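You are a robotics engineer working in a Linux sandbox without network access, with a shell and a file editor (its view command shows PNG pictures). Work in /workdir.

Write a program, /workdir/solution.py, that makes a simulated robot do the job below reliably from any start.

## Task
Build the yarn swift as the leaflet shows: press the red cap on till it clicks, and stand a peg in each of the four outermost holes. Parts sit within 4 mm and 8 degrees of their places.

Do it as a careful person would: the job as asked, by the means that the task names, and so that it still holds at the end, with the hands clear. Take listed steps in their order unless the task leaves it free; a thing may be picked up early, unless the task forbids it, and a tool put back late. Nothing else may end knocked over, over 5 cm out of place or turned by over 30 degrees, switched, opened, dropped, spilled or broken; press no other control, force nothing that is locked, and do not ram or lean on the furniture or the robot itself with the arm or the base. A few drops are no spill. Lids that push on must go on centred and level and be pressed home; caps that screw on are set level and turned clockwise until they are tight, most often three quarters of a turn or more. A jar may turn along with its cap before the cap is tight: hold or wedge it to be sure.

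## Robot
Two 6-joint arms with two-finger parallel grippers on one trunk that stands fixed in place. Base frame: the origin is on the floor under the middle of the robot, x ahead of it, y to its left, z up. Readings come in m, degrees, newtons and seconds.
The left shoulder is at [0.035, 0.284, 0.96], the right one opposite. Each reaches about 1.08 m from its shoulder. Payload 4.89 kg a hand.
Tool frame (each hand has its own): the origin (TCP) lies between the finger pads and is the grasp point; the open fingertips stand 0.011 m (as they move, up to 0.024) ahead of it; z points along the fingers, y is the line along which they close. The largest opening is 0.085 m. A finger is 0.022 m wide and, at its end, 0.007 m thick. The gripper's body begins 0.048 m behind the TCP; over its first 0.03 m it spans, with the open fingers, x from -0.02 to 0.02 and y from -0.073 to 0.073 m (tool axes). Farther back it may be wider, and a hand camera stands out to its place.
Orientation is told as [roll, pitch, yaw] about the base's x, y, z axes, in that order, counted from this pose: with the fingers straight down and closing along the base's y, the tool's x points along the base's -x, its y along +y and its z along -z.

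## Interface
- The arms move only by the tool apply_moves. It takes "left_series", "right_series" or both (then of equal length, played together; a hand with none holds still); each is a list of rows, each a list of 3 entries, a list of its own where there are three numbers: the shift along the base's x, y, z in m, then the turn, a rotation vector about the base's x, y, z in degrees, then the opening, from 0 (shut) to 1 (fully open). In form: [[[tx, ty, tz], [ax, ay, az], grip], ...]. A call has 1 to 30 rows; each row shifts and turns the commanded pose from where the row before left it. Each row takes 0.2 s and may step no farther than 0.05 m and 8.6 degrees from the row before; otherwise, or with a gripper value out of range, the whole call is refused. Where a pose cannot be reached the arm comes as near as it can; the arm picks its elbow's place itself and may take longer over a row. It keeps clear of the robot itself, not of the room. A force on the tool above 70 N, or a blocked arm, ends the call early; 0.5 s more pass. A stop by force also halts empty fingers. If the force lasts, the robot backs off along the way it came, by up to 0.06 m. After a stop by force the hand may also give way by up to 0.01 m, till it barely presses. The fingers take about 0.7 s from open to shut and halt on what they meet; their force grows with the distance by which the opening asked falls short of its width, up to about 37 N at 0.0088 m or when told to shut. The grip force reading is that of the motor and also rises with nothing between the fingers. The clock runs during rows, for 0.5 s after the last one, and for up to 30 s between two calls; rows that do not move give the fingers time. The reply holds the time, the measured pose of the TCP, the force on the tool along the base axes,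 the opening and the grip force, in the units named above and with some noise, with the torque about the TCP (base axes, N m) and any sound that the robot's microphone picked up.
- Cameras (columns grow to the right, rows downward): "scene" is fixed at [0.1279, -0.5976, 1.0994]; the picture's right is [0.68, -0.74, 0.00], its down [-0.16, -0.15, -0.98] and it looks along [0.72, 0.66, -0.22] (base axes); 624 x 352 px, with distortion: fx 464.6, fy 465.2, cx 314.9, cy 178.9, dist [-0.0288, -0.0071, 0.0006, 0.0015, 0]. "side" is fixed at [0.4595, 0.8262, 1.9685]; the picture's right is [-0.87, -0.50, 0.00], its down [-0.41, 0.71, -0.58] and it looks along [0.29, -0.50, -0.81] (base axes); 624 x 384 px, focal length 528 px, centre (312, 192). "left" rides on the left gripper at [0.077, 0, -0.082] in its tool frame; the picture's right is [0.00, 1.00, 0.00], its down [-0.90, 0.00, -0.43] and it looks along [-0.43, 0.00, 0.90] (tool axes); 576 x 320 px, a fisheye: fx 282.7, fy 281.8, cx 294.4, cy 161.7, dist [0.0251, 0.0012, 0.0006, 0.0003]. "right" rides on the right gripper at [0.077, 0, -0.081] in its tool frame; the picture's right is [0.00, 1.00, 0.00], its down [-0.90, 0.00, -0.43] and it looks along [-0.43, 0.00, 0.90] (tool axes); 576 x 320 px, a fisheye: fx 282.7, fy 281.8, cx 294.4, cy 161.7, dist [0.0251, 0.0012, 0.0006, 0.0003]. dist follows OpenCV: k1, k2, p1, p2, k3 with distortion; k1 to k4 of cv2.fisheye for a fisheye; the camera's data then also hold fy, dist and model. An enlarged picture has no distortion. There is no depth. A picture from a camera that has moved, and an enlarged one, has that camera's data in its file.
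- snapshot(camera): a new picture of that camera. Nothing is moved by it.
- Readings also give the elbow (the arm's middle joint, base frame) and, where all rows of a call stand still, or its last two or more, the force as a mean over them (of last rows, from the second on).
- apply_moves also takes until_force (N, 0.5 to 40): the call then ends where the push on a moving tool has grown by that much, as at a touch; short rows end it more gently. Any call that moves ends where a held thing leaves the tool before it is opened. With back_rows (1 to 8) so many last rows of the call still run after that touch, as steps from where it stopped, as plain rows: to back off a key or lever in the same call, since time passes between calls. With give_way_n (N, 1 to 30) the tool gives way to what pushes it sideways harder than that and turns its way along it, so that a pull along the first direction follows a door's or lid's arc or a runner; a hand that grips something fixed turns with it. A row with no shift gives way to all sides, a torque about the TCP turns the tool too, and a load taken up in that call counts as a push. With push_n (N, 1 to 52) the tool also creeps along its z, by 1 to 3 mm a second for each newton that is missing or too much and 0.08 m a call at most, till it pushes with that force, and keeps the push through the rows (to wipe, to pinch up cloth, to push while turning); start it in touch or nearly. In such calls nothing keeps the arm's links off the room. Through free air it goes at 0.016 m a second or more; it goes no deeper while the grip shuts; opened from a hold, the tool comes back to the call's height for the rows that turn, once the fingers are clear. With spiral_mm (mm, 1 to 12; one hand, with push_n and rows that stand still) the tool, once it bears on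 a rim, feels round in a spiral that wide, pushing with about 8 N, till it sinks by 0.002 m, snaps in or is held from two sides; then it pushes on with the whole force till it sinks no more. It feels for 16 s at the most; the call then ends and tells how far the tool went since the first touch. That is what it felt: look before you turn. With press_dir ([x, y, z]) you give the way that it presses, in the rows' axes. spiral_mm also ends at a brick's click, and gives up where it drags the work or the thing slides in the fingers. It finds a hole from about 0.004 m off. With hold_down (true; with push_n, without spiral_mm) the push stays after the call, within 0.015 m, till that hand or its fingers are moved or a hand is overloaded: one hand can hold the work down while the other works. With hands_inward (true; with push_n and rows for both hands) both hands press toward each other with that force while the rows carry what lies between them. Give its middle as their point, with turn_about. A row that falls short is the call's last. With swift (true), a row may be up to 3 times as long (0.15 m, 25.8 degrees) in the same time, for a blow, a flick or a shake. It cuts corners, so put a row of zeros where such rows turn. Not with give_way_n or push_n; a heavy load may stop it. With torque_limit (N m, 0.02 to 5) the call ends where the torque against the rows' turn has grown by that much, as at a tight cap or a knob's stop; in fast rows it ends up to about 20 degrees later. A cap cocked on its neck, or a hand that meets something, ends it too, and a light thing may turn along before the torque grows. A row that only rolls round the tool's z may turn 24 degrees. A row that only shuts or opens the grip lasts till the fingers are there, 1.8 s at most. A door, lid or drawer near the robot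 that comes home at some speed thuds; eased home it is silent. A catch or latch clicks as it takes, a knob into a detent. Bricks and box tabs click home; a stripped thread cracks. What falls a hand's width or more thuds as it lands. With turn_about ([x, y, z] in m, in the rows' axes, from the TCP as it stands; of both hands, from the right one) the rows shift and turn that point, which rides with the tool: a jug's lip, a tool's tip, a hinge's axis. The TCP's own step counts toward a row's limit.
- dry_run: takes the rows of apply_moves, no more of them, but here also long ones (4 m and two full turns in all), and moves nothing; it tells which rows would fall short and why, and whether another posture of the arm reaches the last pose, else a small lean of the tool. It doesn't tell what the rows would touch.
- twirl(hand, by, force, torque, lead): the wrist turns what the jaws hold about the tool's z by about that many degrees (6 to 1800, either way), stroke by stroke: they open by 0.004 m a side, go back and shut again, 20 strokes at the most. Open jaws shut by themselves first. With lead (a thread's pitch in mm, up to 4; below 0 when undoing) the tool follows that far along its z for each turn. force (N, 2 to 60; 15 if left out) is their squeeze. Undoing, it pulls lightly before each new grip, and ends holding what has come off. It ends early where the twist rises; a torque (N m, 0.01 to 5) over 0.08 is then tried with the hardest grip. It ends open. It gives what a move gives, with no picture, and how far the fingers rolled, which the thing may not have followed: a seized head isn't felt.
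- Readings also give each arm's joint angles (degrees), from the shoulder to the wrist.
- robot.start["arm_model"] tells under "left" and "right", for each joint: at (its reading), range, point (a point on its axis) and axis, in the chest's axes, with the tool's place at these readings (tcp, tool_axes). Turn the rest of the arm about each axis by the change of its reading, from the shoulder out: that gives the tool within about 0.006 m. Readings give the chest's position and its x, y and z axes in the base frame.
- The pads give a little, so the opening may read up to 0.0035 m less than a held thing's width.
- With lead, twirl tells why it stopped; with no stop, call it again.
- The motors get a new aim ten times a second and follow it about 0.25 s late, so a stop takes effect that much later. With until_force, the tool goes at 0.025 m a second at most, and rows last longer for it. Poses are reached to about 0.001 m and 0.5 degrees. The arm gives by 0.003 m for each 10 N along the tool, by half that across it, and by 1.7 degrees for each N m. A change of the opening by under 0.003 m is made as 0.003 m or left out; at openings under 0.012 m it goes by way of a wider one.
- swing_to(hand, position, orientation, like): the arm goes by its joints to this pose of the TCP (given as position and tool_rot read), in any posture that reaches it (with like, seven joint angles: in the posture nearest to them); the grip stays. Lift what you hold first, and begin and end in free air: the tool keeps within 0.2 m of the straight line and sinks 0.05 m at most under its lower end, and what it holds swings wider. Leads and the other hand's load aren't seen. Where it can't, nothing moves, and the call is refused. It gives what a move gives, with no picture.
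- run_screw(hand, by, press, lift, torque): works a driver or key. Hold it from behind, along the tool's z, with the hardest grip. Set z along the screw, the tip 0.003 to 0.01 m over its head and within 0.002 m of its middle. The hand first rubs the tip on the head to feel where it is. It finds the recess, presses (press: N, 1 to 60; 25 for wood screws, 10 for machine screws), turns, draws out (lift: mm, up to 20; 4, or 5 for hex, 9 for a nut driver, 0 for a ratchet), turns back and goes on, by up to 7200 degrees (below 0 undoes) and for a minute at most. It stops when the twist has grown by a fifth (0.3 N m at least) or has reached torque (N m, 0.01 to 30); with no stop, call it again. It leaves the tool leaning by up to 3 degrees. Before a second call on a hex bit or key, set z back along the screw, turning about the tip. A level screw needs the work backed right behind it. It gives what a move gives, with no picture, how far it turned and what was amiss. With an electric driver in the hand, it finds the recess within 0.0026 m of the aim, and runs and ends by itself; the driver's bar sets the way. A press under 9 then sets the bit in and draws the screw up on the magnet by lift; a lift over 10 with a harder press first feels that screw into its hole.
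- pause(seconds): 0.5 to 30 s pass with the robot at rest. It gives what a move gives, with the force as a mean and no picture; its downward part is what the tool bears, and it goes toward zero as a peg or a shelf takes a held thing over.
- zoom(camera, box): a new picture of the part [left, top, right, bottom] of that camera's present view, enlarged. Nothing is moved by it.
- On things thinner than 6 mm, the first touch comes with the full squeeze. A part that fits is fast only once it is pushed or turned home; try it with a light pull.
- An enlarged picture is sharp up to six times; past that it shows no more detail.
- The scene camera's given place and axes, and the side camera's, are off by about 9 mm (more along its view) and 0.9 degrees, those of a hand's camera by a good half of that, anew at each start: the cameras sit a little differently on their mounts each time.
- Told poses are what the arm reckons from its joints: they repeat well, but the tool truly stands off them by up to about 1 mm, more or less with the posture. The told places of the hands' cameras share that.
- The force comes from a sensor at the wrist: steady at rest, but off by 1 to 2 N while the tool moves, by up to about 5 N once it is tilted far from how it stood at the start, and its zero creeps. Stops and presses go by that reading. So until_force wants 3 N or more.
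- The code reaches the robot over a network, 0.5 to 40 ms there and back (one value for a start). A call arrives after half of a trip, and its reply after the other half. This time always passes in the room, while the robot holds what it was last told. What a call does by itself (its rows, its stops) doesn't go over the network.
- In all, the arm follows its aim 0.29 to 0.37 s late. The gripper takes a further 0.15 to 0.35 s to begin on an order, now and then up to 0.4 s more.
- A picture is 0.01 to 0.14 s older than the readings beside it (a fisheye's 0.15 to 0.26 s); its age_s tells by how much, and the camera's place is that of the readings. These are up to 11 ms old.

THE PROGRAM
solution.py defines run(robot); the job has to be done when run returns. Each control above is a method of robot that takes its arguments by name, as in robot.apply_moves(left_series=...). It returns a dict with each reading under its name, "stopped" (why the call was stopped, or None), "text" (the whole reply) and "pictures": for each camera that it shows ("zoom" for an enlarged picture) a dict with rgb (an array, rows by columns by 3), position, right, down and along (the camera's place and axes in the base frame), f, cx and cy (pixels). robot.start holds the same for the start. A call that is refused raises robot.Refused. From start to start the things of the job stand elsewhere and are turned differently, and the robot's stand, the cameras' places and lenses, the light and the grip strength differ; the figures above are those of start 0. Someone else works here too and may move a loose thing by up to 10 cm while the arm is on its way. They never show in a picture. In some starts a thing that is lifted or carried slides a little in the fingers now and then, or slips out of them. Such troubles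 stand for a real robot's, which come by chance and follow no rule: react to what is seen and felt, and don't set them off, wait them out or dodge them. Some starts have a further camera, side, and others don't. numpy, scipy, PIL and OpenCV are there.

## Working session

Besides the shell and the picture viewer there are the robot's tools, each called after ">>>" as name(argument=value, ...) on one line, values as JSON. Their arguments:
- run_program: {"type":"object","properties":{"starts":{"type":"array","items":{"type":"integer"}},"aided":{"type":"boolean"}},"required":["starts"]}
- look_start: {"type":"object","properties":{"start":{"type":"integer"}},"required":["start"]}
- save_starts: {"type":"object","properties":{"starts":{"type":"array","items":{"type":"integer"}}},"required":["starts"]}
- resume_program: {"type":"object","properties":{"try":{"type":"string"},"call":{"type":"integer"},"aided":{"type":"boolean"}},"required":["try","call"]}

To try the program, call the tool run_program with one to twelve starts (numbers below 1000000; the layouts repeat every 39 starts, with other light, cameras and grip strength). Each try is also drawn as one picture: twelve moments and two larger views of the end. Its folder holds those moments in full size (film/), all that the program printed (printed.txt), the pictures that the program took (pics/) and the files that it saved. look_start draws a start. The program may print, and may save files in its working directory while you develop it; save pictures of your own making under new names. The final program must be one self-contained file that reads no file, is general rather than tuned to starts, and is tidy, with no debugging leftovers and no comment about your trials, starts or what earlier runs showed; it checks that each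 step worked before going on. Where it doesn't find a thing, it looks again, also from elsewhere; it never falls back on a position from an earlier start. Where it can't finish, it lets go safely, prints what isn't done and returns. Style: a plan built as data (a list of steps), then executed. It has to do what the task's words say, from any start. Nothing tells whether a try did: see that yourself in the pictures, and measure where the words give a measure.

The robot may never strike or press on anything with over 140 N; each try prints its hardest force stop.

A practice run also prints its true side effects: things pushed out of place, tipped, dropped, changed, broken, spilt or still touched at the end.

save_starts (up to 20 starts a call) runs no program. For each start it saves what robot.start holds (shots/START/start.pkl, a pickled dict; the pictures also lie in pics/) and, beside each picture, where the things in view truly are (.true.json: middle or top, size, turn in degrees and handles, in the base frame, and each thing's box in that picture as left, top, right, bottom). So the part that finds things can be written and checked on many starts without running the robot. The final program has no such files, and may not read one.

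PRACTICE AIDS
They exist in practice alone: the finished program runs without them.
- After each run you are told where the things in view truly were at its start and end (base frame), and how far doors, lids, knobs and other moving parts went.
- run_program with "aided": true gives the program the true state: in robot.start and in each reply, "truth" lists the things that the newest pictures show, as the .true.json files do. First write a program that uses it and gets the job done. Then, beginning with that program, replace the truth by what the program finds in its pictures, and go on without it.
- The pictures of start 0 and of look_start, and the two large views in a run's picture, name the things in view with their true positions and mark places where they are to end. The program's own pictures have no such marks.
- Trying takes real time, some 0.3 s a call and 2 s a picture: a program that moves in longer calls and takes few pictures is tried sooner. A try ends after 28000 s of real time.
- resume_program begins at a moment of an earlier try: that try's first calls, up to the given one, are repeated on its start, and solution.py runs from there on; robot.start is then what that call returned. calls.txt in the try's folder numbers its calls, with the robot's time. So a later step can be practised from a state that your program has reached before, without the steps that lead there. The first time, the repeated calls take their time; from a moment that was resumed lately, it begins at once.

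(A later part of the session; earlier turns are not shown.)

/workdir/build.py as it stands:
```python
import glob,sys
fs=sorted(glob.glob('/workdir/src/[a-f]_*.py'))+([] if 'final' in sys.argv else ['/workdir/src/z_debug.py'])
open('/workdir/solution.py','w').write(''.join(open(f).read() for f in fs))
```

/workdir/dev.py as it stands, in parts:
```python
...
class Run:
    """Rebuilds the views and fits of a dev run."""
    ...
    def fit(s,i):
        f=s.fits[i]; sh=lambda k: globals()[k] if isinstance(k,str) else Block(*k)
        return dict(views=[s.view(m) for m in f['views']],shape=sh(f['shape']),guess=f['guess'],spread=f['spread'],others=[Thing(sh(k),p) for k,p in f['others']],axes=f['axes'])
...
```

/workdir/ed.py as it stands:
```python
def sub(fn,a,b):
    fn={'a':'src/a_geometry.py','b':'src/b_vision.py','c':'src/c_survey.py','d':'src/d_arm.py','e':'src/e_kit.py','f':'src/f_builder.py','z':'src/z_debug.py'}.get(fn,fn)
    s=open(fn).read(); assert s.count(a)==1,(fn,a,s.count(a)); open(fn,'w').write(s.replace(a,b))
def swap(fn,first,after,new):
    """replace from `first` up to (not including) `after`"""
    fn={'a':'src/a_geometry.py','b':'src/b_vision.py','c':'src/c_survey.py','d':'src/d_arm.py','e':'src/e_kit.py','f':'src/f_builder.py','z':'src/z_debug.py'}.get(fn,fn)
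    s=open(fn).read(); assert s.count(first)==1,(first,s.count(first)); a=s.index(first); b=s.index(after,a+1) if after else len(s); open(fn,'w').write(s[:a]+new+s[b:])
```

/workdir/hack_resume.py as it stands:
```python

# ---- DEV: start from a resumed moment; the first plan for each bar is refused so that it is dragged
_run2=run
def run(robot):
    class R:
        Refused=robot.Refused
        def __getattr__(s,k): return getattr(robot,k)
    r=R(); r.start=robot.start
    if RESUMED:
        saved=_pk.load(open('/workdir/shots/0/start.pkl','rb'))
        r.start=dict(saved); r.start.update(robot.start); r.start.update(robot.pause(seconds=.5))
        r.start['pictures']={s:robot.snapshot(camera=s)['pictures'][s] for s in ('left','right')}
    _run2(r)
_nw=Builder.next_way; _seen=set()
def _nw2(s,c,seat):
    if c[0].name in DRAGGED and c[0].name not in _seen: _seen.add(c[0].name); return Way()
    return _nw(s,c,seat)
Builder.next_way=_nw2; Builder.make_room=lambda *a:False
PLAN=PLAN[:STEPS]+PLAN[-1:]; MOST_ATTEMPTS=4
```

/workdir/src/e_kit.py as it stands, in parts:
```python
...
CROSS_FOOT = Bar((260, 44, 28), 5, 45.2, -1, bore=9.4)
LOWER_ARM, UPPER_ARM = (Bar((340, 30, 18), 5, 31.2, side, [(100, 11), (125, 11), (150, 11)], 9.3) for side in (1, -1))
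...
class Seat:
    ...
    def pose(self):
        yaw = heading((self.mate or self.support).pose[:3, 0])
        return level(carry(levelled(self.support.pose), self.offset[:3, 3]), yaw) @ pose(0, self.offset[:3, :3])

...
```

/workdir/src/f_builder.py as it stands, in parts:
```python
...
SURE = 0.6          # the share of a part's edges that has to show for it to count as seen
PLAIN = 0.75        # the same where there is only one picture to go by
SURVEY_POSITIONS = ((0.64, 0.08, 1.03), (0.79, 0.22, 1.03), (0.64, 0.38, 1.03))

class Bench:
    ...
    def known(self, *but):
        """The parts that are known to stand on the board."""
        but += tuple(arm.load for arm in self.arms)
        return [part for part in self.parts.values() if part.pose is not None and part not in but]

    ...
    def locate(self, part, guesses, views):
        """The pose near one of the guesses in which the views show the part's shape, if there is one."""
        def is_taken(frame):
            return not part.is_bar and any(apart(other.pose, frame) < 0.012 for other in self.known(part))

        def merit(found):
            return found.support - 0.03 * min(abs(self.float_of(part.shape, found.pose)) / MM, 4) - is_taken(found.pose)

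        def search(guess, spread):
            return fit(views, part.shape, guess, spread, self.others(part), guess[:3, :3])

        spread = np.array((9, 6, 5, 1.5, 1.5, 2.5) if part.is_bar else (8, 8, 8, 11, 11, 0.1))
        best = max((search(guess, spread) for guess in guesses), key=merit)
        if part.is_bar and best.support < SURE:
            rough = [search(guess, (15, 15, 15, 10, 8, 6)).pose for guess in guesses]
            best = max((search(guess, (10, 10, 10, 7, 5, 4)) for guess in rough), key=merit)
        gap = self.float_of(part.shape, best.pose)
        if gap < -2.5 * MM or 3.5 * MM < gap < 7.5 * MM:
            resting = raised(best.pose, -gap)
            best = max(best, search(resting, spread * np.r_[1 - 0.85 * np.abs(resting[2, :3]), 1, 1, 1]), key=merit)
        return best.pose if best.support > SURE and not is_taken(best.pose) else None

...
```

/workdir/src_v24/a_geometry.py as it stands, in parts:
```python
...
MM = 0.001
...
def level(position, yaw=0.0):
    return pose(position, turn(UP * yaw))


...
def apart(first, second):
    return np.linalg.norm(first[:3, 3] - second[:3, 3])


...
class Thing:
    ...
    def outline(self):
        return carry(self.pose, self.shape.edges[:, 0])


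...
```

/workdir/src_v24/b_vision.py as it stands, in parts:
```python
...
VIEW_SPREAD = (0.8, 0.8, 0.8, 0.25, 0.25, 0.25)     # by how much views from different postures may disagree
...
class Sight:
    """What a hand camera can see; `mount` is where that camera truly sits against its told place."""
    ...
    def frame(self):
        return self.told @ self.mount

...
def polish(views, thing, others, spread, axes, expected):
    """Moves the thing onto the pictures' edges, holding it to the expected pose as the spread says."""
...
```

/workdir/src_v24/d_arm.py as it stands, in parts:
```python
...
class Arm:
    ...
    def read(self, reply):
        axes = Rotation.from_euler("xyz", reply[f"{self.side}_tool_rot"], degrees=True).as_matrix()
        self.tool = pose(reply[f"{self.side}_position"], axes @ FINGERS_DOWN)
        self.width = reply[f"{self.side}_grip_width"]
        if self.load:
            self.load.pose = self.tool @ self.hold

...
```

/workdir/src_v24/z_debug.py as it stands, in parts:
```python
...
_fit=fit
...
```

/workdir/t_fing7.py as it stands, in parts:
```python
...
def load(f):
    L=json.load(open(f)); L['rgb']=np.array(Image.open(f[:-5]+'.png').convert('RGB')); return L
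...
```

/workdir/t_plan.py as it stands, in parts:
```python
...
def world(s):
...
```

```bash
cd /workdir && python3 build.py && python3 show.py 022_start130 1 && cat dev.py && sed -n 120,250p src/b_vision.py
```

```text
import glob,pickle,sys,time
for f in sorted(glob.glob('/workdir/src/[a-f]_*.py')): exec(compile(open(f).read(),f,'exec'))
np.set_printoptions(precision=2,suppress=True,linewidth=170)
def draw(view,thing,others=(),img=None):
    im=view.lens['rgb'].copy() if img is None else img
    rows,out=view.edges(thing,others)
    if len(rows):
        px,n=view.trace(thing.pose,rows)
        off,cl=view.nearest_edges(px,n,3)
        for p,o,c in zip(px,off,cl):
            col=(0,255,0) if c>0 and abs(o)<0.8+0.15*view.pixels_per_mm(thing.pose[:3,3]) else (255,0,255)
            cv2.circle(im,(int(p[0]*16),int(p[1]*16)),20,col,-1,cv2.LINE_AA,4)
    return im
def sheet(ims,fn,cols=4,s=0.8):
    ims=[cv2.resize(i,None,fx=s,fy=s,interpolation=cv2.INTER_AREA) for i in ims]
    h=max(i.shape[0] for i in ims); w=max(i.shape[1] for i in ims)
    M=np.zeros((h*((len(ims)+cols-1)//cols),w*cols,3),'u1')
    for k,i in enumerate(ims): M[k//cols*h:k//cols*h+i.shape[0],k%cols*w:k%cols*w+i.shape[1]]=i
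    cv2.imwrite(fn,M[...,::-1])
def oldview(p,mounts):
    h=p['cam']; st=p['state']
    return View(p,mounts[h],pose(st[h+'_position'],Rotation.from_euler('xyz',st[h+'_tool_rot'],degrees=True).as_matrix()@FINGERS_DOWN),st[h+'_grip_width'],None)
def show(T): return f"{T[:3,3]*1e3} yaw {heading(T[:3,0]):.2f} tilt {tilt(T):.2f}"
import os,json,re
from PIL import Image
class Run:
    """Rebuilds the views and fits of a dev run."""
    def __init__(s,d):
        s.d=d if '/' in d else 'runs/'+d; s.fits=pickle.load(open(s.d+'/fits.pkl','rb')); s.pics={}
        for f in sorted(glob.glob(s.d+'/pics/*.json')):
            if 'true' not in f: s.pics[f]=json.load(open(f))
    def view(s,m):
        L=m['lens']
        best=min(s.pics,key=lambda f:np.abs(np.array(s.pics[f]['position'])-L['position']).sum()*1e3+np.abs(np.array(s.pics[f]['along'])-L['along']).sum()*100+abs(s.pics[f]['f']-L['f'])+abs(s.pics[f]['cx']-L['cx'])+1e-4*abs(int(os.path.basename(f).split('_')[0])-L['n']))
        v=View(dict(L,rgb=np.array(Image.open(best[:-5]+'.png').convert('RGB'))),m['mount'].copy(),m['tool'],m['width'],m.get('load') and Thing(globals()[m['load'][0]],m['load'][1])); v.file=best; return v
    def fit(s,i):
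        f=s.fits[i]; sh=lambda k: globals()[k] if isinstance(k,str) else Block(*k)
        return dict(views=[s.view(m) for m in f['views']],shape=sh(f['shape']),guess=f['guess'],spread=f['spread'],others=[Thing(sh(k),p) for k,p in f['others']],axes=f['axes'])
    def draw(s,i):
        a=s.fit(i); return [draw(v,Thing(a['shape'],s.fits[i]['pose']),a['others']) for v in a['views']]
        peak &= middle > 1.5 * skew[:, 2:-2]
        clarity = peak * middle / (middle + 2 * self.faint)
        best = np.argmax(clarity * np.exp(-(offsets[2:-2] / reach) ** 2), 1)
        left, middle, right, clarity = (a[np.arange(len(best)), best] for a in (left, middle, right, clarity))
        fraction = np.clip((right - left) / np.maximum(2 * (2 * middle - left - right), 1e-6), -0.5, 0.5)
        return offsets[2:-2][best] + fraction, clarity

    def edge_directions(self, blur):
        """A blurred map of the doubled angle of the picture's edges."""
        across, down = self.slopes
        doubled = np.dstack([(across ** 2 - down ** 2).sum(2), 2 * (across * down).sum(2)])
        return cv2.GaussianBlur(doubled / (self.steepness ** 2 + (2 * self.faint) ** 2)[..., None], (0, 0), blur)


@dataclass
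class Fit:
    pose: np.ndarray
    support: float
    matches: list = field(default_factory=list)


def sweep(views, thing, others, spread, axes):
    """The pose within the spread whose edges lie best on the pictures' edges, by a narrowing random search."""
    traced, rng = [], np.random.default_rng(0)
    for view in views:
        rows, outline = view.edges(thing, others)
        keep = rng.permutation(len(rows))[:160]
        if len(keep):
            nx, ny = view.trace(thing.pose, rows[keep])[1].T
            doubled = np.stack([nx * nx - ny * ny, 2 * nx * ny], 1) * (0.5 + 0.5 * outline[keep, None])
            traced.append((view, rows[keep, 0] @ thing.pose[:3, :3].T, doubled))
    if not traced:
        return thing.pose
    changes = rng.normal(size=(1500, 6)) * spread
    changes[0] = 0
    for share in (0.3, 0.18, 0.1, 0.05):
        turns = Rotation.from_rotvec(changes[:, 3:] @ axes.T, degrees=True).as_matrix()
        origins = thing.pose[:3, 3] + changes[:, :3] @ axes.T * MM
        scores = 0
        for view, points, doubled in traced:
            blur = np.clip(share * spread[:3].max() * view.pixels_per_mm(thing.pose[:3, 3]) * 0.6, 1.5, 12)
            pixels = view.pixels(points @ turns.transpose(0, 2, 1) + origins[:, None])
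            scores = scores + np.sum(sample(view.edge_directions(blur), pixels) * doubled, (1, 2))
        best = changes[np.argsort(-scores)[:30]]
        changes = np.r_[best, best[rng.integers(30, size=700)] + rng.normal(size=(700, 6)) * spread * share]
    return nudged(thing.pose, best[0], axes)


def match_edges(views, thing, others, reach):
    """Pairs the thing's edge samples with picture edges within reach (mm); also the share that lies on one."""
    matches, found, expected = [], 0.0, 0.0
    for view in views:
        rows, outline = view.edges(thing, others)
        if len(rows):
            pixels, normals = view.trace(thing.pose, rows)
            scale = view.pixels_per_mm(thing.pose[:3, 3])
            offsets, clarity = view.nearest_edges(pixels, normals, max(2, round(reach * scale)))
            on_edge = (clarity > 0) & (np.abs(offsets) < 0.8 + 0.15 * scale)
            found += np.sum(on_edge * (0.3 + 0.7 * outline))
            expected += np.sum(0.3 + 0.7 * outline)
            matches.append((view, rows[:, 0], pixels + offsets[:, None] * normals, normals, clarity))
    return matches, found / max(expected, 40)


def misfit(matches, frame):
    return np.concatenate([np.sum((view.pixels(carry(frame, points)) - pixels) * normals, 1)
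                           for view, points, pixels, normals, _ in matches])


def settle(errors_of, matches, start, spread, slack):
    """Robust least squares for a change that is expected within the spread; slack is in pixels."""
    change = np.array(start, float)
    clarity = np.concatenate([match[4] for match in matches])
    for _ in range(4):
        errors = errors_of(change)
        slopes = np.stack([(errors_of(change + 0.01 * step) - errors) / 0.01 for step in np.eye(len(change))], 1)
        weights = clarity / (1 + (errors / slack) ** 2) ** 2 / slack ** 2 * min(1, 60 * len(matches) / len(errors))
        change -= np.linalg.solve(slopes.T @ (slopes * weights[:, None]) + np.diag(spread ** -2.0),
                                  slopes.T @ (weights * errors) + change / spread ** 2)
    return change


def polish(views, thing, others, spread, axes, expected):
    """Moves the thing onto the pictures' edges, holding it to the expected pose as the spread says."""
    change = change_between(expected, thing.pose, axes)
    scale = max(view.pixels_per_mm(expected[:3, 3]) for view in views)
    for reach in (1.6, 1.0, 0.6, 0.4):
        matches, _ = match_edges(views, thing, others, reach)
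        if not matches:
            return Fit(expected, 0.0)
        change = settle(lambda c: misfit(matches, nudged(expected, c, axes)), matches, change, spread,
                        max(0.8, 0.4 * reach * scale))
        thing.pose = nudged(expected, change, axes)
    matches, support = match_edges(views, thing, others, 0.4)
    return Fit(thing.pose, support, matches)


def fit(views, shape, guess, spread, others=(), axes=np.eye(3)):
    """The best fitting pose of a shape near the guess; spread is in mm and degrees along the axes."""
    spread = np.array(spread, float)
    starts = (guess, sweep(views, Thing(shape, guess), others, spread, axes))
    best = max((polish(views, Thing(shape, start), others, spread, axes, guess) for start in starts),
               key=lambda candidate: candidate.support)
    if len(views) == 1 or best.support < 0.25:
        return best
    singles = [fit([view], shape, best.pose, np.maximum(VIEW_SPREAD, spread / 5), others, axes) for view in views]
    singles = [single for single in singles if single.matches]
    matches = [single.matches[0] for single in singles]
    change = settle(lambda c: misfit(matches, nudged(guess, c, axes)), matches, change_between(guess, best.pose, axes),
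                    spread, 3 * views[0].pixels_per_mm(guess[:3, 3]))
    support = np.average([single.support for single in singles], weights=[len(match[1]) for match in matches])
    return Fit(nudged(guess, change, axes), support, matches)


def calibrate(views):
    """Corrects the views' common camera mount so that the open fingertips lie where they show, if they do."""
    mount = views[0].mount
    fits = [fit([view], PADS, view.tool, (7, 7, 7, 0.4, 0.4, 0.4)) for view in views]
    matches = [match for found in fits if found.support > 0.7 for match in found.matches]
    if not matches:
        return False

    def errors_of(change):
        mount[:] = nudged(np.eye(4), change)
        return np.concatenate([misfit([match], match[0].tool) for match in matches])

    change = np.zeros(6)
    for slack in (30, 3, 0.3):
        change = settle(errors_of, matches, change, np.array([8, 8, 8, 1, 1, 1]), slack)
    mount[:] = nudged(np.eye(4), change)
    return True
```

View /workdir/tmp/show.png

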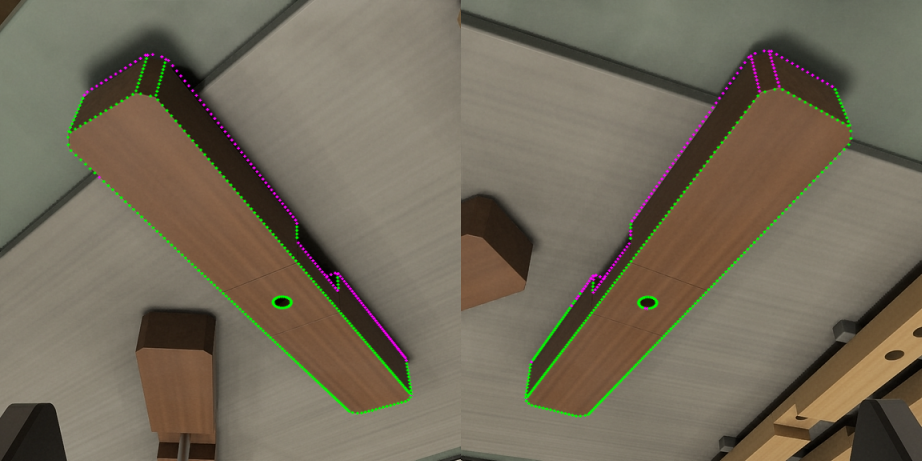

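```bash
cd /workdir && sed -n 1,100p src/b_vision.py; grep -n "^def edge_rows" -A12 src/a_geometry.py; grep -n "^class Bar" -A62 src/a_geometry.py
```

```text
# ---------------------------------------------------------------- pictures and edge fitting

VIEW_SPREAD = (0.8, 0.8, 0.8, 0.25, 0.25, 0.25)     # by how much views from different postures may disagree


def sample(image, pixels):
    """Bilinear samples of an image at pixels of shape (rows, columns, 2)."""
    pixels = pixels.astype(np.float32)
    return cv2.remap(image, pixels[..., 0], pixels[..., 1], cv2.INTER_LINEAR)


def told_frame(picture):
    axes = np.stack([picture["right"], picture["down"], picture["along"]], 1)
    return pose(picture["position"], Rotation.from_matrix(axes).as_matrix())


def to_pixels(lens, points):
    """Pixels of points that are given in the camera's axes."""
    x, y, z = np.moveaxis(points, -1, 0)
    if lens.get("model") == "fisheye":
        radius = np.maximum(np.hypot(x, y), 1e-9)
        angle = np.arctan2(radius, z)
        scale = angle * np.polyval([*lens["dist"][::-1], 1], np.minimum(angle, 1.6) ** 2) / radius
    else:
        scale = 1 / np.maximum(z, 1e-3)
    return np.stack([lens["f"] * x * scale + lens["cx"], lens.get("fy", lens["f"]) * y * scale + lens["cy"]], -1) - 0.5


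class Sight:
    """What a hand camera can see; `mount` is where that camera truly sits against its told place."""

    def __init__(self, lens, told, mount, tool, width, load):
        self.lens, self.told, self.mount, self.tool, self.load = lens, told, mount, tool, load
        self.size = np.array(lens["rgb"].shape[1::-1])
        balls = gripper_balls(width)
        balls = balls[balls[:, 2] > -0.08]
        self.fingers, self.finger_radii = carry(tool, balls[:, :3]), balls[:, 3] + 2 * MM

    @property
    def frame(self):
        return self.told @ self.mount

    @property
    def eye(self):
        return self.frame[:3, 3]

    def pixels(self, points):
        return to_pixels(self.lens, carry(inverse(self.frame), points))

    def pixels_per_mm(self, point):
        return self.lens["f"] * MM / np.linalg.norm(point - self.eye)

    def frames(self, pixels, margin=3):
        return np.all((pixels > margin) & (pixels < self.size - 1 - margin), -1)

    def shows(self, points, thing, others):
        """Which of a thing's points are in the picture and hidden neither by the fingers, their load, nor a thing."""
        ranges = np.linalg.norm(points - self.eye, axis=1)
        rays = (points - self.eye) / ranges[:, None]
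        fingers = self.fingers - self.eye
        along = rays @ fingers.T
        grazed = (fingers ** 2).sum(1) - along ** 2 < self.finger_radii ** 2
        covered = np.any(grazed & (along < ranges[:, None] + 2 * MM), 1) & (thing.shape is not PADS)
        shown = self.frames(self.pixels(points)) & ~covered
        steps = np.minimum(np.r_[1, 2, 3.5, 5:80:3, 80:330:7] * MM, ranges[shown, None])
        path = points[shown, None] - steps[..., None] * rays[shown, None]
        clear = np.ones(len(path), bool)
        load = [self.load] if self.load and self.load.shape is not thing.shape else []
        for body in (thing, *others, *load):
            if len(path) and body.distance(path[::5, ::4]).min() < 0.025:
                clear &= body.distance(path).min(1) > -0.3 * MM
        shown[shown] = clear
        return shown

    def facing(self, thing):
        """The thing's edge samples that face the camera, and which of them belong to an outline."""
        rows = thing.shape.edges
        sight = carry(inverse(thing.pose), self.eye) - rows[:, 0]
        first, second = (np.sum(rows[:, column] * unit(sight), 1) for column in (2, 3))
        fold = np.sum(rows[:, 2] * rows[:, 3], 1)
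        outline = (first * second < 0) | ((fold > 0.9999) & (first > 0.15))
        wanted = outline | ((fold < 0.8) & (first > 0) & (second > 0))
        return rows[wanted], outline[wanted]

    def edges(self, thing, others):
        """Of the edge samples that face the camera, those that nothing hides."""
        rows, outline = self.facing(thing)
        shown = self.shows(carry(thing.pose, rows[:, 0]), thing, others)
        return rows[shown], outline[shown]

    def trace(self, frame, rows):
        """Pixels of edge samples and the edges' normals there."""
        pixels = self.pixels(carry(frame, rows[:, 0]))
        along = unit(self.pixels(carry(frame, rows[:, 0] + 0.1 * MM * rows[:, 1])) - pixels)
        return pixels, along[:, ::-1] * [1, -1]


class View(Sight):
114:def edge_rows(points, tangents, first, second):
115-    """Edge samples: point, tangent and the normals of the two faces that meet there."""
116-    return np.stack(np.broadcast_arrays(points, unit(tangents), unit(first), unit(second)), 1)
117-
118-
119-def spokes(count):
120-    angles = np.arange(count) * 2 * np.pi / count
121-    return np.stack([np.cos(angles), np.sin(angles), np.zeros(count)], 1)
122-
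123-
124-def hole_rim(centre, radius, normal):
125-    out = spokes(28)
126-    return edge_rows(centre + radius * out, np.cross(UP, out), normal, normal)
193:class Bar:
194-    """A bar along x with cut corners and a half-lap notch on its top (side 1) or bottom (side -1)."""
195-
196-    def __init__(self, size, corner, notch, side, holes=(), bore=0, spindle=None):
197-        self.length, self.width, self.height = np.array(size) * MM
198-        self.corner, self.notch, self.side, self.spindle = corner * MM, notch * MM, side, spindle
199-        x, y, z, n, c = self.length / 2, self.width / 2, self.height / 2, self.notch / 2, self.corner
200-        end = np.array([(n, -y), (x - c, -y), (x, c - y), (x, y - c), (x - c, y), (n, y)])
201-        middle = [(n, -y), (n, y), (-n, y), (-n, -y)]
202-        rows = np.concatenate([prism_edges(end, -z, z, 2.5 * MM), prism_edges(-end, -z, z, 2.5 * MM),
203-                               prism_edges(middle, *sorted((0, -side * z)), 2.5 * MM)])
204-        probe = 0.3 * MM * (rows[:, 2] - rows[:, 3])
205-        rows = [rows[(self.wood(rows[:, 0] + probe) > 0) & (self.wood(rows[:, 0] - probe) > 0)]]
206-        for face in (UP, -UP):
207-            for offset, diameter in holes:
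208-                rows += [hole_rim(face * z + [way * offset * MM, 0, 0], diameter * MM / 2, face) for way in (1, -1)]
209-            if bore:
210-                rows.append(hole_rim(face * z * (face[2] != side), bore * MM / 2, face))
211-        if spindle:
212-            rows.append(spindle.edges + np.array([UP * spindle.height / 2, 0 * UP, 0 * UP, 0 * UP]))
213-        self.edges = np.concatenate(rows)
214-
215-    def waist(self):
216-        """The same bar with only the edges about its notch."""
217-        waist = copy(self)
218-        waist.edges = self.edges[np.abs(self.edges[:, 0, 0]) < self.notch / 2 + MM]
219-        return waist
220-
221-    def wood(self, points):
222-        x, y = np.abs(points[..., 0]) - self.length / 2, np.abs(points[..., 1]) - self.width / 2
223-        plan = np.maximum(outside_distance(x, y), (x + y + self.corner) / np.sqrt(2))
224-        notch = np.maximum(np.abs(points[..., 0]) - self.notch / 2, -self.side * points[..., 2])
225-        return np.maximum(outside_distance(plan, np.abs(points[..., 2]) - self.height / 2), -notch)
226-
227-    def distance(self, points):
228-        if not self.spindle:
229-            return self.wood(points)
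230-        return np.minimum(self.wood(points), self.spindle.distance(points - UP * self.spindle.height / 2))
231-
232-
233-@dataclass(eq=False)
234-class Thing:
235-    shape: object
236-    pose: np.ndarray = None
237-
238-    def distance(self, points):
239-        return self.shape.distance(carry(inverse(self.pose), points))
240-
241-    def outline(self):
242-        return carry(self.pose, self.shape.edges[:, 0])
243-
244-
245-def fingertip_reach(width):
246-    """How far the fingertips stand ahead of the TCP at this opening."""
247-    return np.sqrt(0.0571 ** 2 - (width / 2 - 0.0049) ** 2) - 0.0320
248-
249-
250-class Pads:
251-    """The edges of the wide open fingertips that the hand's own camera sees, in the tool frame."""
252-
253-    def __init__(self):
254-        strokes = np.array([[(-10.6, 42.65, -20), (-10.6, 42.65, 6)], [(-8, 42.65, 10.7), (7, 42.65, 10.7)],
255-                            [(11, 44.3, -24), (11, 44.3, 6)], [(11, 49.45, -24), (11, 49.45, -3)],
```

```bash
cd /workdir && grep -n "facing(\|\.edges(" src/*.py | cut -c1-140; cat > t_low.py <<'EOF'
exec(open('dev.py').read())
import collections
part=int(sys.argv[1]); rng=np.random.default_rng(0)
_f=Sight.facing
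def f2(s,thing):
    rows,o=_f(s,thing); return rows,o&((rows[:,2:]@thing.pose[2,:3]).min(1)>-.9)
jobs=[]
for f in sorted(glob.glob('runs/0[12]*/debug.txt')):
    if int(f[5:8])<16: continue
    for l in open(f):
        m=re.search(r'fit(\d+) (\w+) \[([\d, ]+)\] sup ([\d.]+).*err \[([^\]]+)\]',l)
        if m:
            s=float(m.group(4)); e=np.linalg.norm([float(x) for x in m.group(5).split()]); n=len(m.group(3).split(','))
            if (.45<s<.76 and rng.random()<(.8 if n==2 else .3)) or (s>=.76 and rng.random()<.012): jobs.append((f[5:-10],int(m.group(1)),m.group(2),n,s,e))
print(len(jobs),file=sys.stderr); out=[]; R=None
for j in jobs[part::2]:
    if not R or R.d!='runs/'+j[0]: R=Run(j[0])
    try: a=R.fit(j[1])
    except Exception as e: continue
    a['guess']=R.fits[j[1]]['pose']; r=[]
    for F in (_f,f2):
        Sight.facing=F
        ps=[polish([v],Thing(a['shape'],a['guess']),a['others'],np.array(VIEW_SPREAD)*1.5,a['axes'],a['guess']) for v in a['views']]
        ps=[p for p in ps if p.matches]
        r.append(np.average([p.support for p in ps],weights=[len(p.matches[0][1]) for p in ps]) if ps else 0)
    out.append((*j,*r))
pickle.dump(out,open(f'tmp/low{part}.pkl','wb'))
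EOF
(python3 t_low.py 0 & python3 t_low.py 1; wait) 2>&1 | tail; cat > /tmp/lo.py <<'EOF'
import pickle,numpy as np,collections
o=sum((pickle.load(open(f'tmp/low{p}.pkl','rb')) for p in (0,1)),[])
G=collections.defaultdict(list)
for run,i,sh,n,s,e,a,b in o:
    if abs(a-s)<.08: G[sh[-4:],n,e<4].append((a,b))
B=[0,.5,.55,.6,.65,.7,.75,.8,1.01]; print(B)
for k,v in sorted(G.items()):
    v=np.array(v); print(k,len(v),np.histogram(v[:,0],B)[0],np.histogram(v[:,1],B)[0],'mean change %.3f'%np.mean(v[:,1]-v[:,0]))
EOF
python3 /tmp/lo.py
```

```text
src/b_vision.py:77:    def facing(self, thing):
src/b_vision.py:89:        rows, outline = self.facing(thing)
src/b_vision.py:145:        rows, outline = view.edges(thing, others)
src/b_vision.py:172:        rows, outline = view.edges(thing, others)
src/f_builder.py:94:            points = carry(thing.pose, sight.facing(thing)[0][:, 0])
src/f_builder.py:479:        points = np.r_[carry(part.pose, sight.edges(part, [])[0][:, 0]), [entry]]
455
455
[0, 0.5, 0.55, 0.6, 0.65, 0.7, 0.75, 0.8, 1.01]
('CAP', 1, np.True_) 4 [0 0 0 0 0 0 0 4] [0 0 0 0 0 0 0 4] mean change -0.037
('CAP', 2, np.False_) 41 [24  4  6  4  0  3  0  0] [23  6  4  5  0  3  0  0] mean change -0.003
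('CAP', 2, np.True_) 66 [37 14  1  1  2  8  2  1] [38  9  5  1  2  8  2  1] mean change 0.002
('FOOT', 1, np.False_) 1 [0 0 0 1 0 0 0 0] [0 0 0 1 0 0 0 0] mean change 0.020
('FOOT', 1, np.True_) 36 [ 1  2  2  6  6 11  3  5] [ 1  3  2  4  2  4  5 15] mean change 0.038
('FOOT', 2, np.False_) 9 [6 3 0 0 0 0 0 0] [4 5 0 0 0 0 0 0] mean change 0.019
('FOOT', 2, np.True_) 77 [ 3  0  0 18  8 17 20 11] [ 2  0  0  7 14  7 11 36] mean change 0.047
('HUB', 1, np.True_) 4 [0 0 0 0 0 0 0 4] [0 0 0 0 0 0 0 4] mean change -0.010
('HUB', 2, np.True_) 1 [0 0 0 0 0 0 0 1] [0 0 0 0 0 0 0 1] mean change 0.021
('LLAR', 1, np.True_) 4 [0 0 0 0 0 0 0 4] [0 0 0 0 0 0 0 4] mean change -0.010
('LLAR', 2, np.False_) 1 [1 0 0 0 0 0 0 0] [1 0 0 0 0 0 0 0] mean change 0.000
('LLAR', 2, np.True_) 13 [11  2  0  0  0  0  0  0] [11  2  0  0  0  0  0  0] mean change 0.000
('PEG', 1, np.True_) 13 [0 0 0 0 4 3 0 6] [0 0 0 0 0 5 2 6] mean change 0.022
('PEG', 2, np.False_) 34 [11 10  1  2  5  4  1  0] [11 10  1  2  5  4  1  0] mean change 0.002
('PEG', 2, np.True_) 23 [3 6 2 0 0 7 2 3] [3 6 2 0 0 1 8 3] mean change 0.008
('_ARM', 1, np.True_) 8 [0 0 0 0 0 0 0 8] [0 0 0 0 0 0 0 8] mean change 0.016
('_ARM', 2, np.False_) 4 [0 0 0 1 0 1 2 0] [0 0 1 0 1 1 1 0] mean change -0.045
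('_ARM', 2, np.True_) 27 [ 0  1  2  0  1  3  7 13] [ 1  2  0  1  0  1  2 20] mean change 0.021
```

```bash
cd /workdir && python3 - <<'EOF'
import pickle
o=sum((pickle.load(open(f'tmp/low{p}.pkl','rb')) for p in (0,1)),[])
for run,i,sh,n,s,e,a,b in sorted(o):
    if ('FOOT' in sh or 'ARM' in sh) and n==2 and .52<s<.72 and run!='019_start94': print(run,i,sh,s,round(e,1),round(a,2),round(b,2))
EOF
```

```text
016_start43 45 LOWER_ARM 0.69 1.3 0.89 0.93
016_start48 1 CROSS_FOOT 0.69 2.7 0.77 0.83
016_start56 1 CROSS_FOOT 0.71 0.3 0.72 0.87
017_start43 87 SPINDLE_FOOT 0.69 1.1 0.68 0.69
017_start47 1 CROSS_FOOT 0.7 1.0 0.69 0.86
017_start52 1 CROSS_FOOT 0.66 1.2 0.66 0.85
018_start80 51 SPINDLE_FOOT 0.7 2.0 0.74 0.81
018_start80 155 SPINDLE_FOOT 0.63 2.6 0.66 0.73
018_start80 156 LOWER_ARM 0.7 1.5 0.76 0.82
018_start88 3 CROSS_FOOT 0.69 2.8 0.7 0.85
018_start90 118 SPINDLE_FOOT 0.59 3.5 0.6 0.6
018_start90 121 SPINDLE_FOOT 0.63 3.4 0.63 0.64
018_start90 124 SPINDLE_FOOT 0.65 3.2 0.64 0.65
019_start86 139 SPINDLE_FOOT 0.71 1.3 0.79 0.79
019_start91 2 CROSS_FOOT 0.64 1.0 0.68 0.85
019_start93 47 SPINDLE_FOOT 0.63 1.4 0.77 0.84
019_start95 1 CROSS_FOOT 0.7 0.9 0.7 0.86
019_start97 147 UPPER_ARM 0.59 2.5 0.56 0.52
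019_start97 201 UPPER_ARM 0.61 2.4 0.56 0.53
019_start97 202 SPINDLE_FOOT 0.64 1.1 0.64 0.63
019_start97 204 SPINDLE_FOOT 0.65 1.1 0.65 0.62
019_start97 206 SPINDLE_FOOT 0.64 1.0 0.65 0.61
019_start97 209 UPPER_ARM 0.7 2.5 0.66 0.65
021_start118 1 CROSS_FOOT 0.71 1.1 0.73 0.86
021_start122 54 SPINDLE_FOOT 0.7 1.9 0.76 0.83
022_start121 76 LOWER_ARM 0.56 2.9 0.52 0.49
022_start130 1 CROSS_FOOT 0.66 0.2 0.66 0.84
022_start131 78 UPPER_ARM 0.66 9.7 0.64 0.55
022_start131 95 UPPER_ARM 0.7 18.6 0.75 0.73
022_start136 92 SPINDLE_FOOT 0.61 2.6 0.63 0.66
023_start41 31 CROSS_FOOT 0.55 26.8 0.49 0.51
023_start41 32 CROSS_FOOT 0.58 22.0 0.5 0.52
023_start43 31 CROSS_FOOT 0.65 37.4 0.39 0.36
024_start41 31 CROSS_FOOT 0.55 26.9 0.51 0.53
024_start43 31 CROSS_FOOT 0.56 37.4 0.43 0.49
024_start43 32 CROSS_FOOT 0.53 37.4 0.39 0.36
024_start44 35 CROSS_FOOT 0.66 40.2 0.41 0.47
```

```bash
cd /workdir && cat > /tmp/p3.py <<'EOF'
from ed import *
sub('b','''        """The thing's edge samples that face the camera, and which of them belong to an outline."""''',
'''        """The thing's edge samples that face the camera, and which of them are outlines clear of its own shadow."""''')
sub('b','''        return rows[wanted], outline[wanted]
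''','''        underneath = (rows[:, 2:] @ thing.pose[2, :3]).min(1) < -0.9
        return rows[wanted], (outline & ~underneath)[wanted]
''')
EOF
PYTHONPATH=. python3 /tmp/p3.py; cat > t_shift.py <<'EOF'
exec(open('t_plan.py').read().split("if __name__")[0])
part=int(sys.argv[1]); rng=np.random.default_rng(0); jobs=[]
for f in sorted(glob.glob('runs/02[01]*/debug.txt')):
    for l in open(f):
        m=re.search(r'fit(\d+) (CROSS_FOOT|LOWER_ARM|UPPER_ARM) \[\d+, \d+\] sup ([\d.]+)',l)
        if m and int(m.group(1))<8 and float(m.group(3))>.65: jobs.append((f[5:-10],int(m.group(1))))
jobs=[jobs[i] for i in rng.permutation(len(jobs))[:int(sys.argv[2])]]
b=world(0); _fit=fit; sup=[]
def fit(views,*a):
    r=_fit(views,*a)
    if len(views)>1: sup.append(round(r.support,2))
    return r
for run,i in jobs[part::2]:
    R=Run(run); a=R.fit(i); T=R.fits[i]['pose']; p=[q for q in b.parts.values() if q.shape is a['shape']][0]
    b.others=lambda *x:a['others']; b.float_of=lambda sh,fr:fr[2,3]-T[2,3]+(0 if sh is CROSS_FOOT else .01); row=[]
    for d in (0,20,35,50,70):
        sup.clear(); r=b.locate(p,[T@level((d*MM*rng.choice([-1,1]),rng.normal()*3*MM,0))],a['views'])
        row.append(f"{d}:{'-' if r is None else 'ok' if apart(r,T)<.005 else 'FALSE'} {[float(s) for s in sup]}")
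    print(run,p.name,*row,flush=True)
EOF
(python3 t_shift.py 0 14 & python3 t_shift.py 1 14; wait) 2>&1 | tail -20
```

```text
020_start159 lower arm 0:ok [0.85] 20:ok [0.85] 35:FALSE [0.63] 50:FALSE [0.66] 70:- [0.55, 0.54, 0.55]
020_start161 cross foot 0:ok [0.9] 20:ok [0.9] 35:ok [0.9] 50:- [0.54, 0.57, 0.57] 70:- [0.53, 0.57, 0.56]
020_start158 lower arm 0:ok [0.98] 20:ok [0.98] 35:FALSE [0.68] 50:FALSE [0.68] 70:- [0.52, 0.52, 0.52]
020_start166 upper arm 0:ok [0.96] 20:ok [0.96] 35:FALSE [0.67] 50:ok [0.51, 0.67, 0.96] 70:- [0.51, 0.52, 0.52]
020_start157 lower arm 0:ok [0.86] 20:ok [0.86] 35:FALSE [0.64] 50:FALSE [0.64] 70:FALSE [0.52, 0.53, 0.64]
021_start123 lower arm 0:ok [0.84] 20:ok [0.84] 35:FALSE [0.66] 50:FALSE [0.66] 70:- [0.54, 0.53, 0.54]
020_start165 upper arm 0:ok [0.98] 20:ok [0.97] 35:FALSE [0.7] 50:FALSE [0.52, 0.68, 0.69] 70:- [0.52, 0.46, 0.41]
020_start160 lower arm 0:ok [0.94] 20:ok [0.94] 35:FALSE [0.61] 50:ok [0.6, 0.6, 0.94] 70:- [0.42, 0.3, 0.42]
021_start122 lower arm 0:ok [0.9] 20:ok [0.9] 35:FALSE [0.69] 50:FALSE [0.59, 0.69, 0.69] 70:- [0.53, 0.39, 0.39]
020_start162 lower arm 0:ok [0.98] 20:ok [0.98] 35:FALSE [0.62] 50:ok [0.5, 0.62, 0.98] 70:- [0.45, 0.39, 0.37, 0.23]
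020_start158 lower arm 0:ok [0.9] 20:ok [0.9] 35:FALSE [0.69] 50:FALSE [0.7] 70:- [0.54, 0.53, 0.54]
020_start166 lower arm 0:ok [0.98] 20:ok [0.98] 35:FALSE [0.64] 50:FALSE [0.62] 70:ok [0.46, 0.64, 0.98]
021_start117 lower arm 0:ok [0.87] 20:ok [0.87] 35:FALSE [0.7] 50:FALSE [0.7] 70:- [0.56, 0.49, 0.57]
020_start160 cross foot 0:ok [0.91] 20:ok [0.91] 35:ok [0.54, 0.91, 0.92] 50:- [0.5, 0.5, 0.58] 70:- [0.48, 0.51, 0.49]
```

```bash
cd /workdir && cat > /tmp/p4.py <<'EOF'
from ed import *
sub('f','''        if part.is_bar and best.support < SURE:
            rough = [search(guess, (15, 15, 15, 10, 8, 6)).pose for guess in guesses]
            best = max((search(guess, (10, 10, 10, 7, 5, 4)) for guess in rough), key=merit)
''','''        if part.is_bar and best.support < PLAIN:
            rough = [search(guess, (15, 15, 15, 10, 8, 6)).pose for guess in guesses]
            best = max(best, *(search(guess, (10, 10, 10, 7, 5, 4)) for guess in rough), key=merit)
        if part.is_bar and PARTLY < best.support < PLAIN:
            lengthwise = [best.pose @ level((shift * MM, 0, 0)) for shift in (-75, -50, -25, 25, 50, 75)]
            best = max(best, *(search(guess, spread) for guess in lengthwise), key=merit)
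''')
sub('f','''PLAIN = 0.75        # the same where there is only one picture to go by
''','''PLAIN = 0.75        # the share that leaves no doubt, even in a single picture
PARTLY = 0.45       # the share that the long edges of a bar make up
''')
EOF
PYTHONPATH=. python3 /tmp/p4.py; (python3 t_shift.py 0 14 & python3 t_shift.py 1 14; wait) 2>&1 | sed 's/\[[^]]*\]//g' | tail -20
```

```text
020_start159 lower arm 0:ok  20:ok  35:ok  50:ok  70:ok 
020_start161 cross foot 0:ok  20:ok  35:ok  50:ok  70:ok 
020_start166 upper arm 0:ok  20:ok  35:ok  50:ok  70:ok 
020_start158 lower arm 0:ok  20:ok  35:ok  50:ok  70:ok 
021_start123 lower arm 0:ok  20:ok  35:ok  50:ok  70:ok 
020_start160 lower arm 0:ok  20:ok  35:ok  50:ok  70:- 
020_start157 lower arm 0:ok  20:ok  35:ok  50:ok  70:ok 
021_start122 lower arm 0:ok  20:ok  35:ok  50:ok  70:ok 
020_start165 upper arm 0:ok  20:ok  35:ok  50:ok  70:ok 
020_start162 lower arm 0:ok  20:ok  35:ok  50:ok  70:ok 
020_start158 lower arm 0:ok  20:ok  35:ok  50:ok  70:ok 
020_start166 lower arm 0:ok  20:ok  35:ok  50:ok  70:ok 
020_start160 cross foot 0:ok  20:ok  35:ok  50:ok  70:ok 
021_start117 lower arm 0:ok  20:ok  35:ok  50:ok  70:ok 
```

```bash
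cd /workdir && cat > /tmp/p5.py <<'EOF'
from ed import *
sub('f','''            return not part.is_bar and any(apart(other.pose, frame) < 0.012 for other in self.known(part))
''','''            rivals = [other for other in self.known(part) if not part.is_bar or abs(other.pose[:, 0] @ frame[:, 0]) > 0.9]
            return any(apart(other.pose, frame) < 0.012 for other in rivals)
''')
EOF
PYTHONPATH=. python3 /tmp/p5.py; awk 'length>120' src/[a-f]*.py; grep -n "^def apart" -A3 src/a_geometry.py; grep -n "DROPPED\|!!\|TRANSFER\|RECOVER" runs/018_start78/debug.txt | head -12 | cut -c1-170; sed -n 74,82p runs/018_start78/calls.txt | cut -c1-150
```

```text
            rivals = [other for other in self.known(part) if not part.is_bar or abs(other.pose[:, 0] @ frame[:, 0]) > 0.9]
101:def apart(first, second):
102-    return np.linalg.norm(first[:3, 3] - second[:3, 3])
103-
104-
55:[ 113.4 #59] TRANSFER cross foot left cost 4.9 pick [830.03 334.88 784.11] y0 l0 seat [884.93  94.91 763.54] real 263
66:[ 148.8 #72] DROPPED cross foot [846.1 143.5 923.6]
68:[ 150.4 #73]   !! place the cross foot left the fingers
69:[ 150.4 #73]   !! transfer the cross foot left the fingers
70:[ 150.4 #73] RECOVER False
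102:[ 253.2 #140]   !! find the cross foot is not to be found
103:[ 253.2 #140] RECOVER False
132:[ 355.6 #205]   !! find the cross foot is not to be found
133:[ 355.6 #205] RECOVER True
183:[ 488.2 #293]   !! find the cross foot is not to be found
184:[ 488.2 #293] RECOVER False
213:[ 592.8 #358]   !! find the cross foot is not to be found
74 151.6 s apply_moves
75 153.2 s apply_moves
76 157.1 s apply_moves
77 157.1 s zoom
78 161.3 s apply_moves
79 161.3 s zoom
80 164.4 s apply_moves
81 166.0 s apply_moves
82 166.0 s snapshot
```

```bash
cd /workdir && cat > /tmp/p6.py <<'EOF'
from ed import *
sub('f','''            rivals = [other for other in self.known(part) if not part.is_bar or abs(other.pose[:, 0] @ frame[:, 0]) > 0.9]
            return any(apart(other.pose, frame) < 0.012 for other in rivals)
''','''            rivals = [other.pose for other in self.known(part) if apart(other.pose, frame) < 0.012]
            return any(not part.is_bar or abs(rival[:, 0] @ frame[:, 0]) > 0.9 for rival in rivals)
''')
EOF
PYTHONPATH=. python3 /tmp/p6.py; awk 'length>120' src/[a-f]*.py; python3 build.py; echo "RESUMED=1; STEPS=4; DRAGGED=[]" >> solution.py; cat hack_resume.py >> solution.py; sed -i 's/MOST_ATTEMPTS=4$/MOST_ATTEMPTS=5/' solution.py
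```

```text
(no output)
```

>>> resume_program(try="018_start78", call=80, aided=true)

```text
start 78: the program ran to its end; ended at 1284 s after 497 calls; force stops 0; side effects: none; picture: runs/026_start78/film.png
truly, at the start (base frame, m): cross foot middle [0.875, 0.335, 0.763], turned 0.0 degrees; swift hub middle [0.932, -0.288, 0.764], turned 162.0 degrees; brass collar middle [0.711, -0.158, 0.757], turned -136.0 degrees; swift arm middle [0.9, 0.413, 0.768], turned 0.0 degrees; swift arm middle [0.9, 0.477, 0.768], turned 0.0 degrees; yarn peg middle [0.875, -0.13, 0.803], turned -90.0 degrees; yarn peg middle [0.875, -0.18, 0.803], turned -90.0 degrees; yarn peg middle [0.875, -0.23, 0.803], turned -90.0 degrees; yarn peg middle [0.875, -0.28, 0.803], turned -90.0 degrees; spindle cap middle [0.909, -0.067, 0.76], turned 50.0 degrees; spindle foot middle [0.885, 0.095, 0.802], turned -45.0 degrees; yarn swift project board middle [0.89, 0.095, 0.753], turned -90.0 degrees
truly, at the end (base frame, m): cross foot middle [0.746, 0.028, 0.771], turned -90.0 degrees; swift hub middle [0.932, -0.288, 0.764], turned 162.0 degrees; brass collar middle [0.711, -0.158, 0.757], turned -136.0 degrees; swift arm middle [0.887, 0.295, 0.758], turned 0.0 degrees; swift arm middle [0.9, 0.477, 0.768], turned 0.0 degrees; yarn peg middle [0.875, -0.13, 0.803], turned -90.0 degrees; yarn peg middle [0.875, -0.18, 0.803], turned -90.0 degrees; yarn peg middle [0.875, -0.23, 0.803], turned -90.0 degrees; yarn peg middle [0.875, -0.28, 0.803], turned -90.0 degrees; spindle cap middle [0.909, -0.067, 0.76], turned 50.0 degrees
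slot the cross foot into the spindle foot: there is no way to grip the cross foot
slot the cross foot into the spindle foot: the cross foot is not where it was
slot the cross foot into the spindle foot: the cross foot is not where it was
slot the cross foot into the spindle foot: the cross foot is not where it was
slot the cross foot into the spindle foot: the cross foot is not where it was
Not done: slot the cross foot into the spindle foot; take the hands away
```

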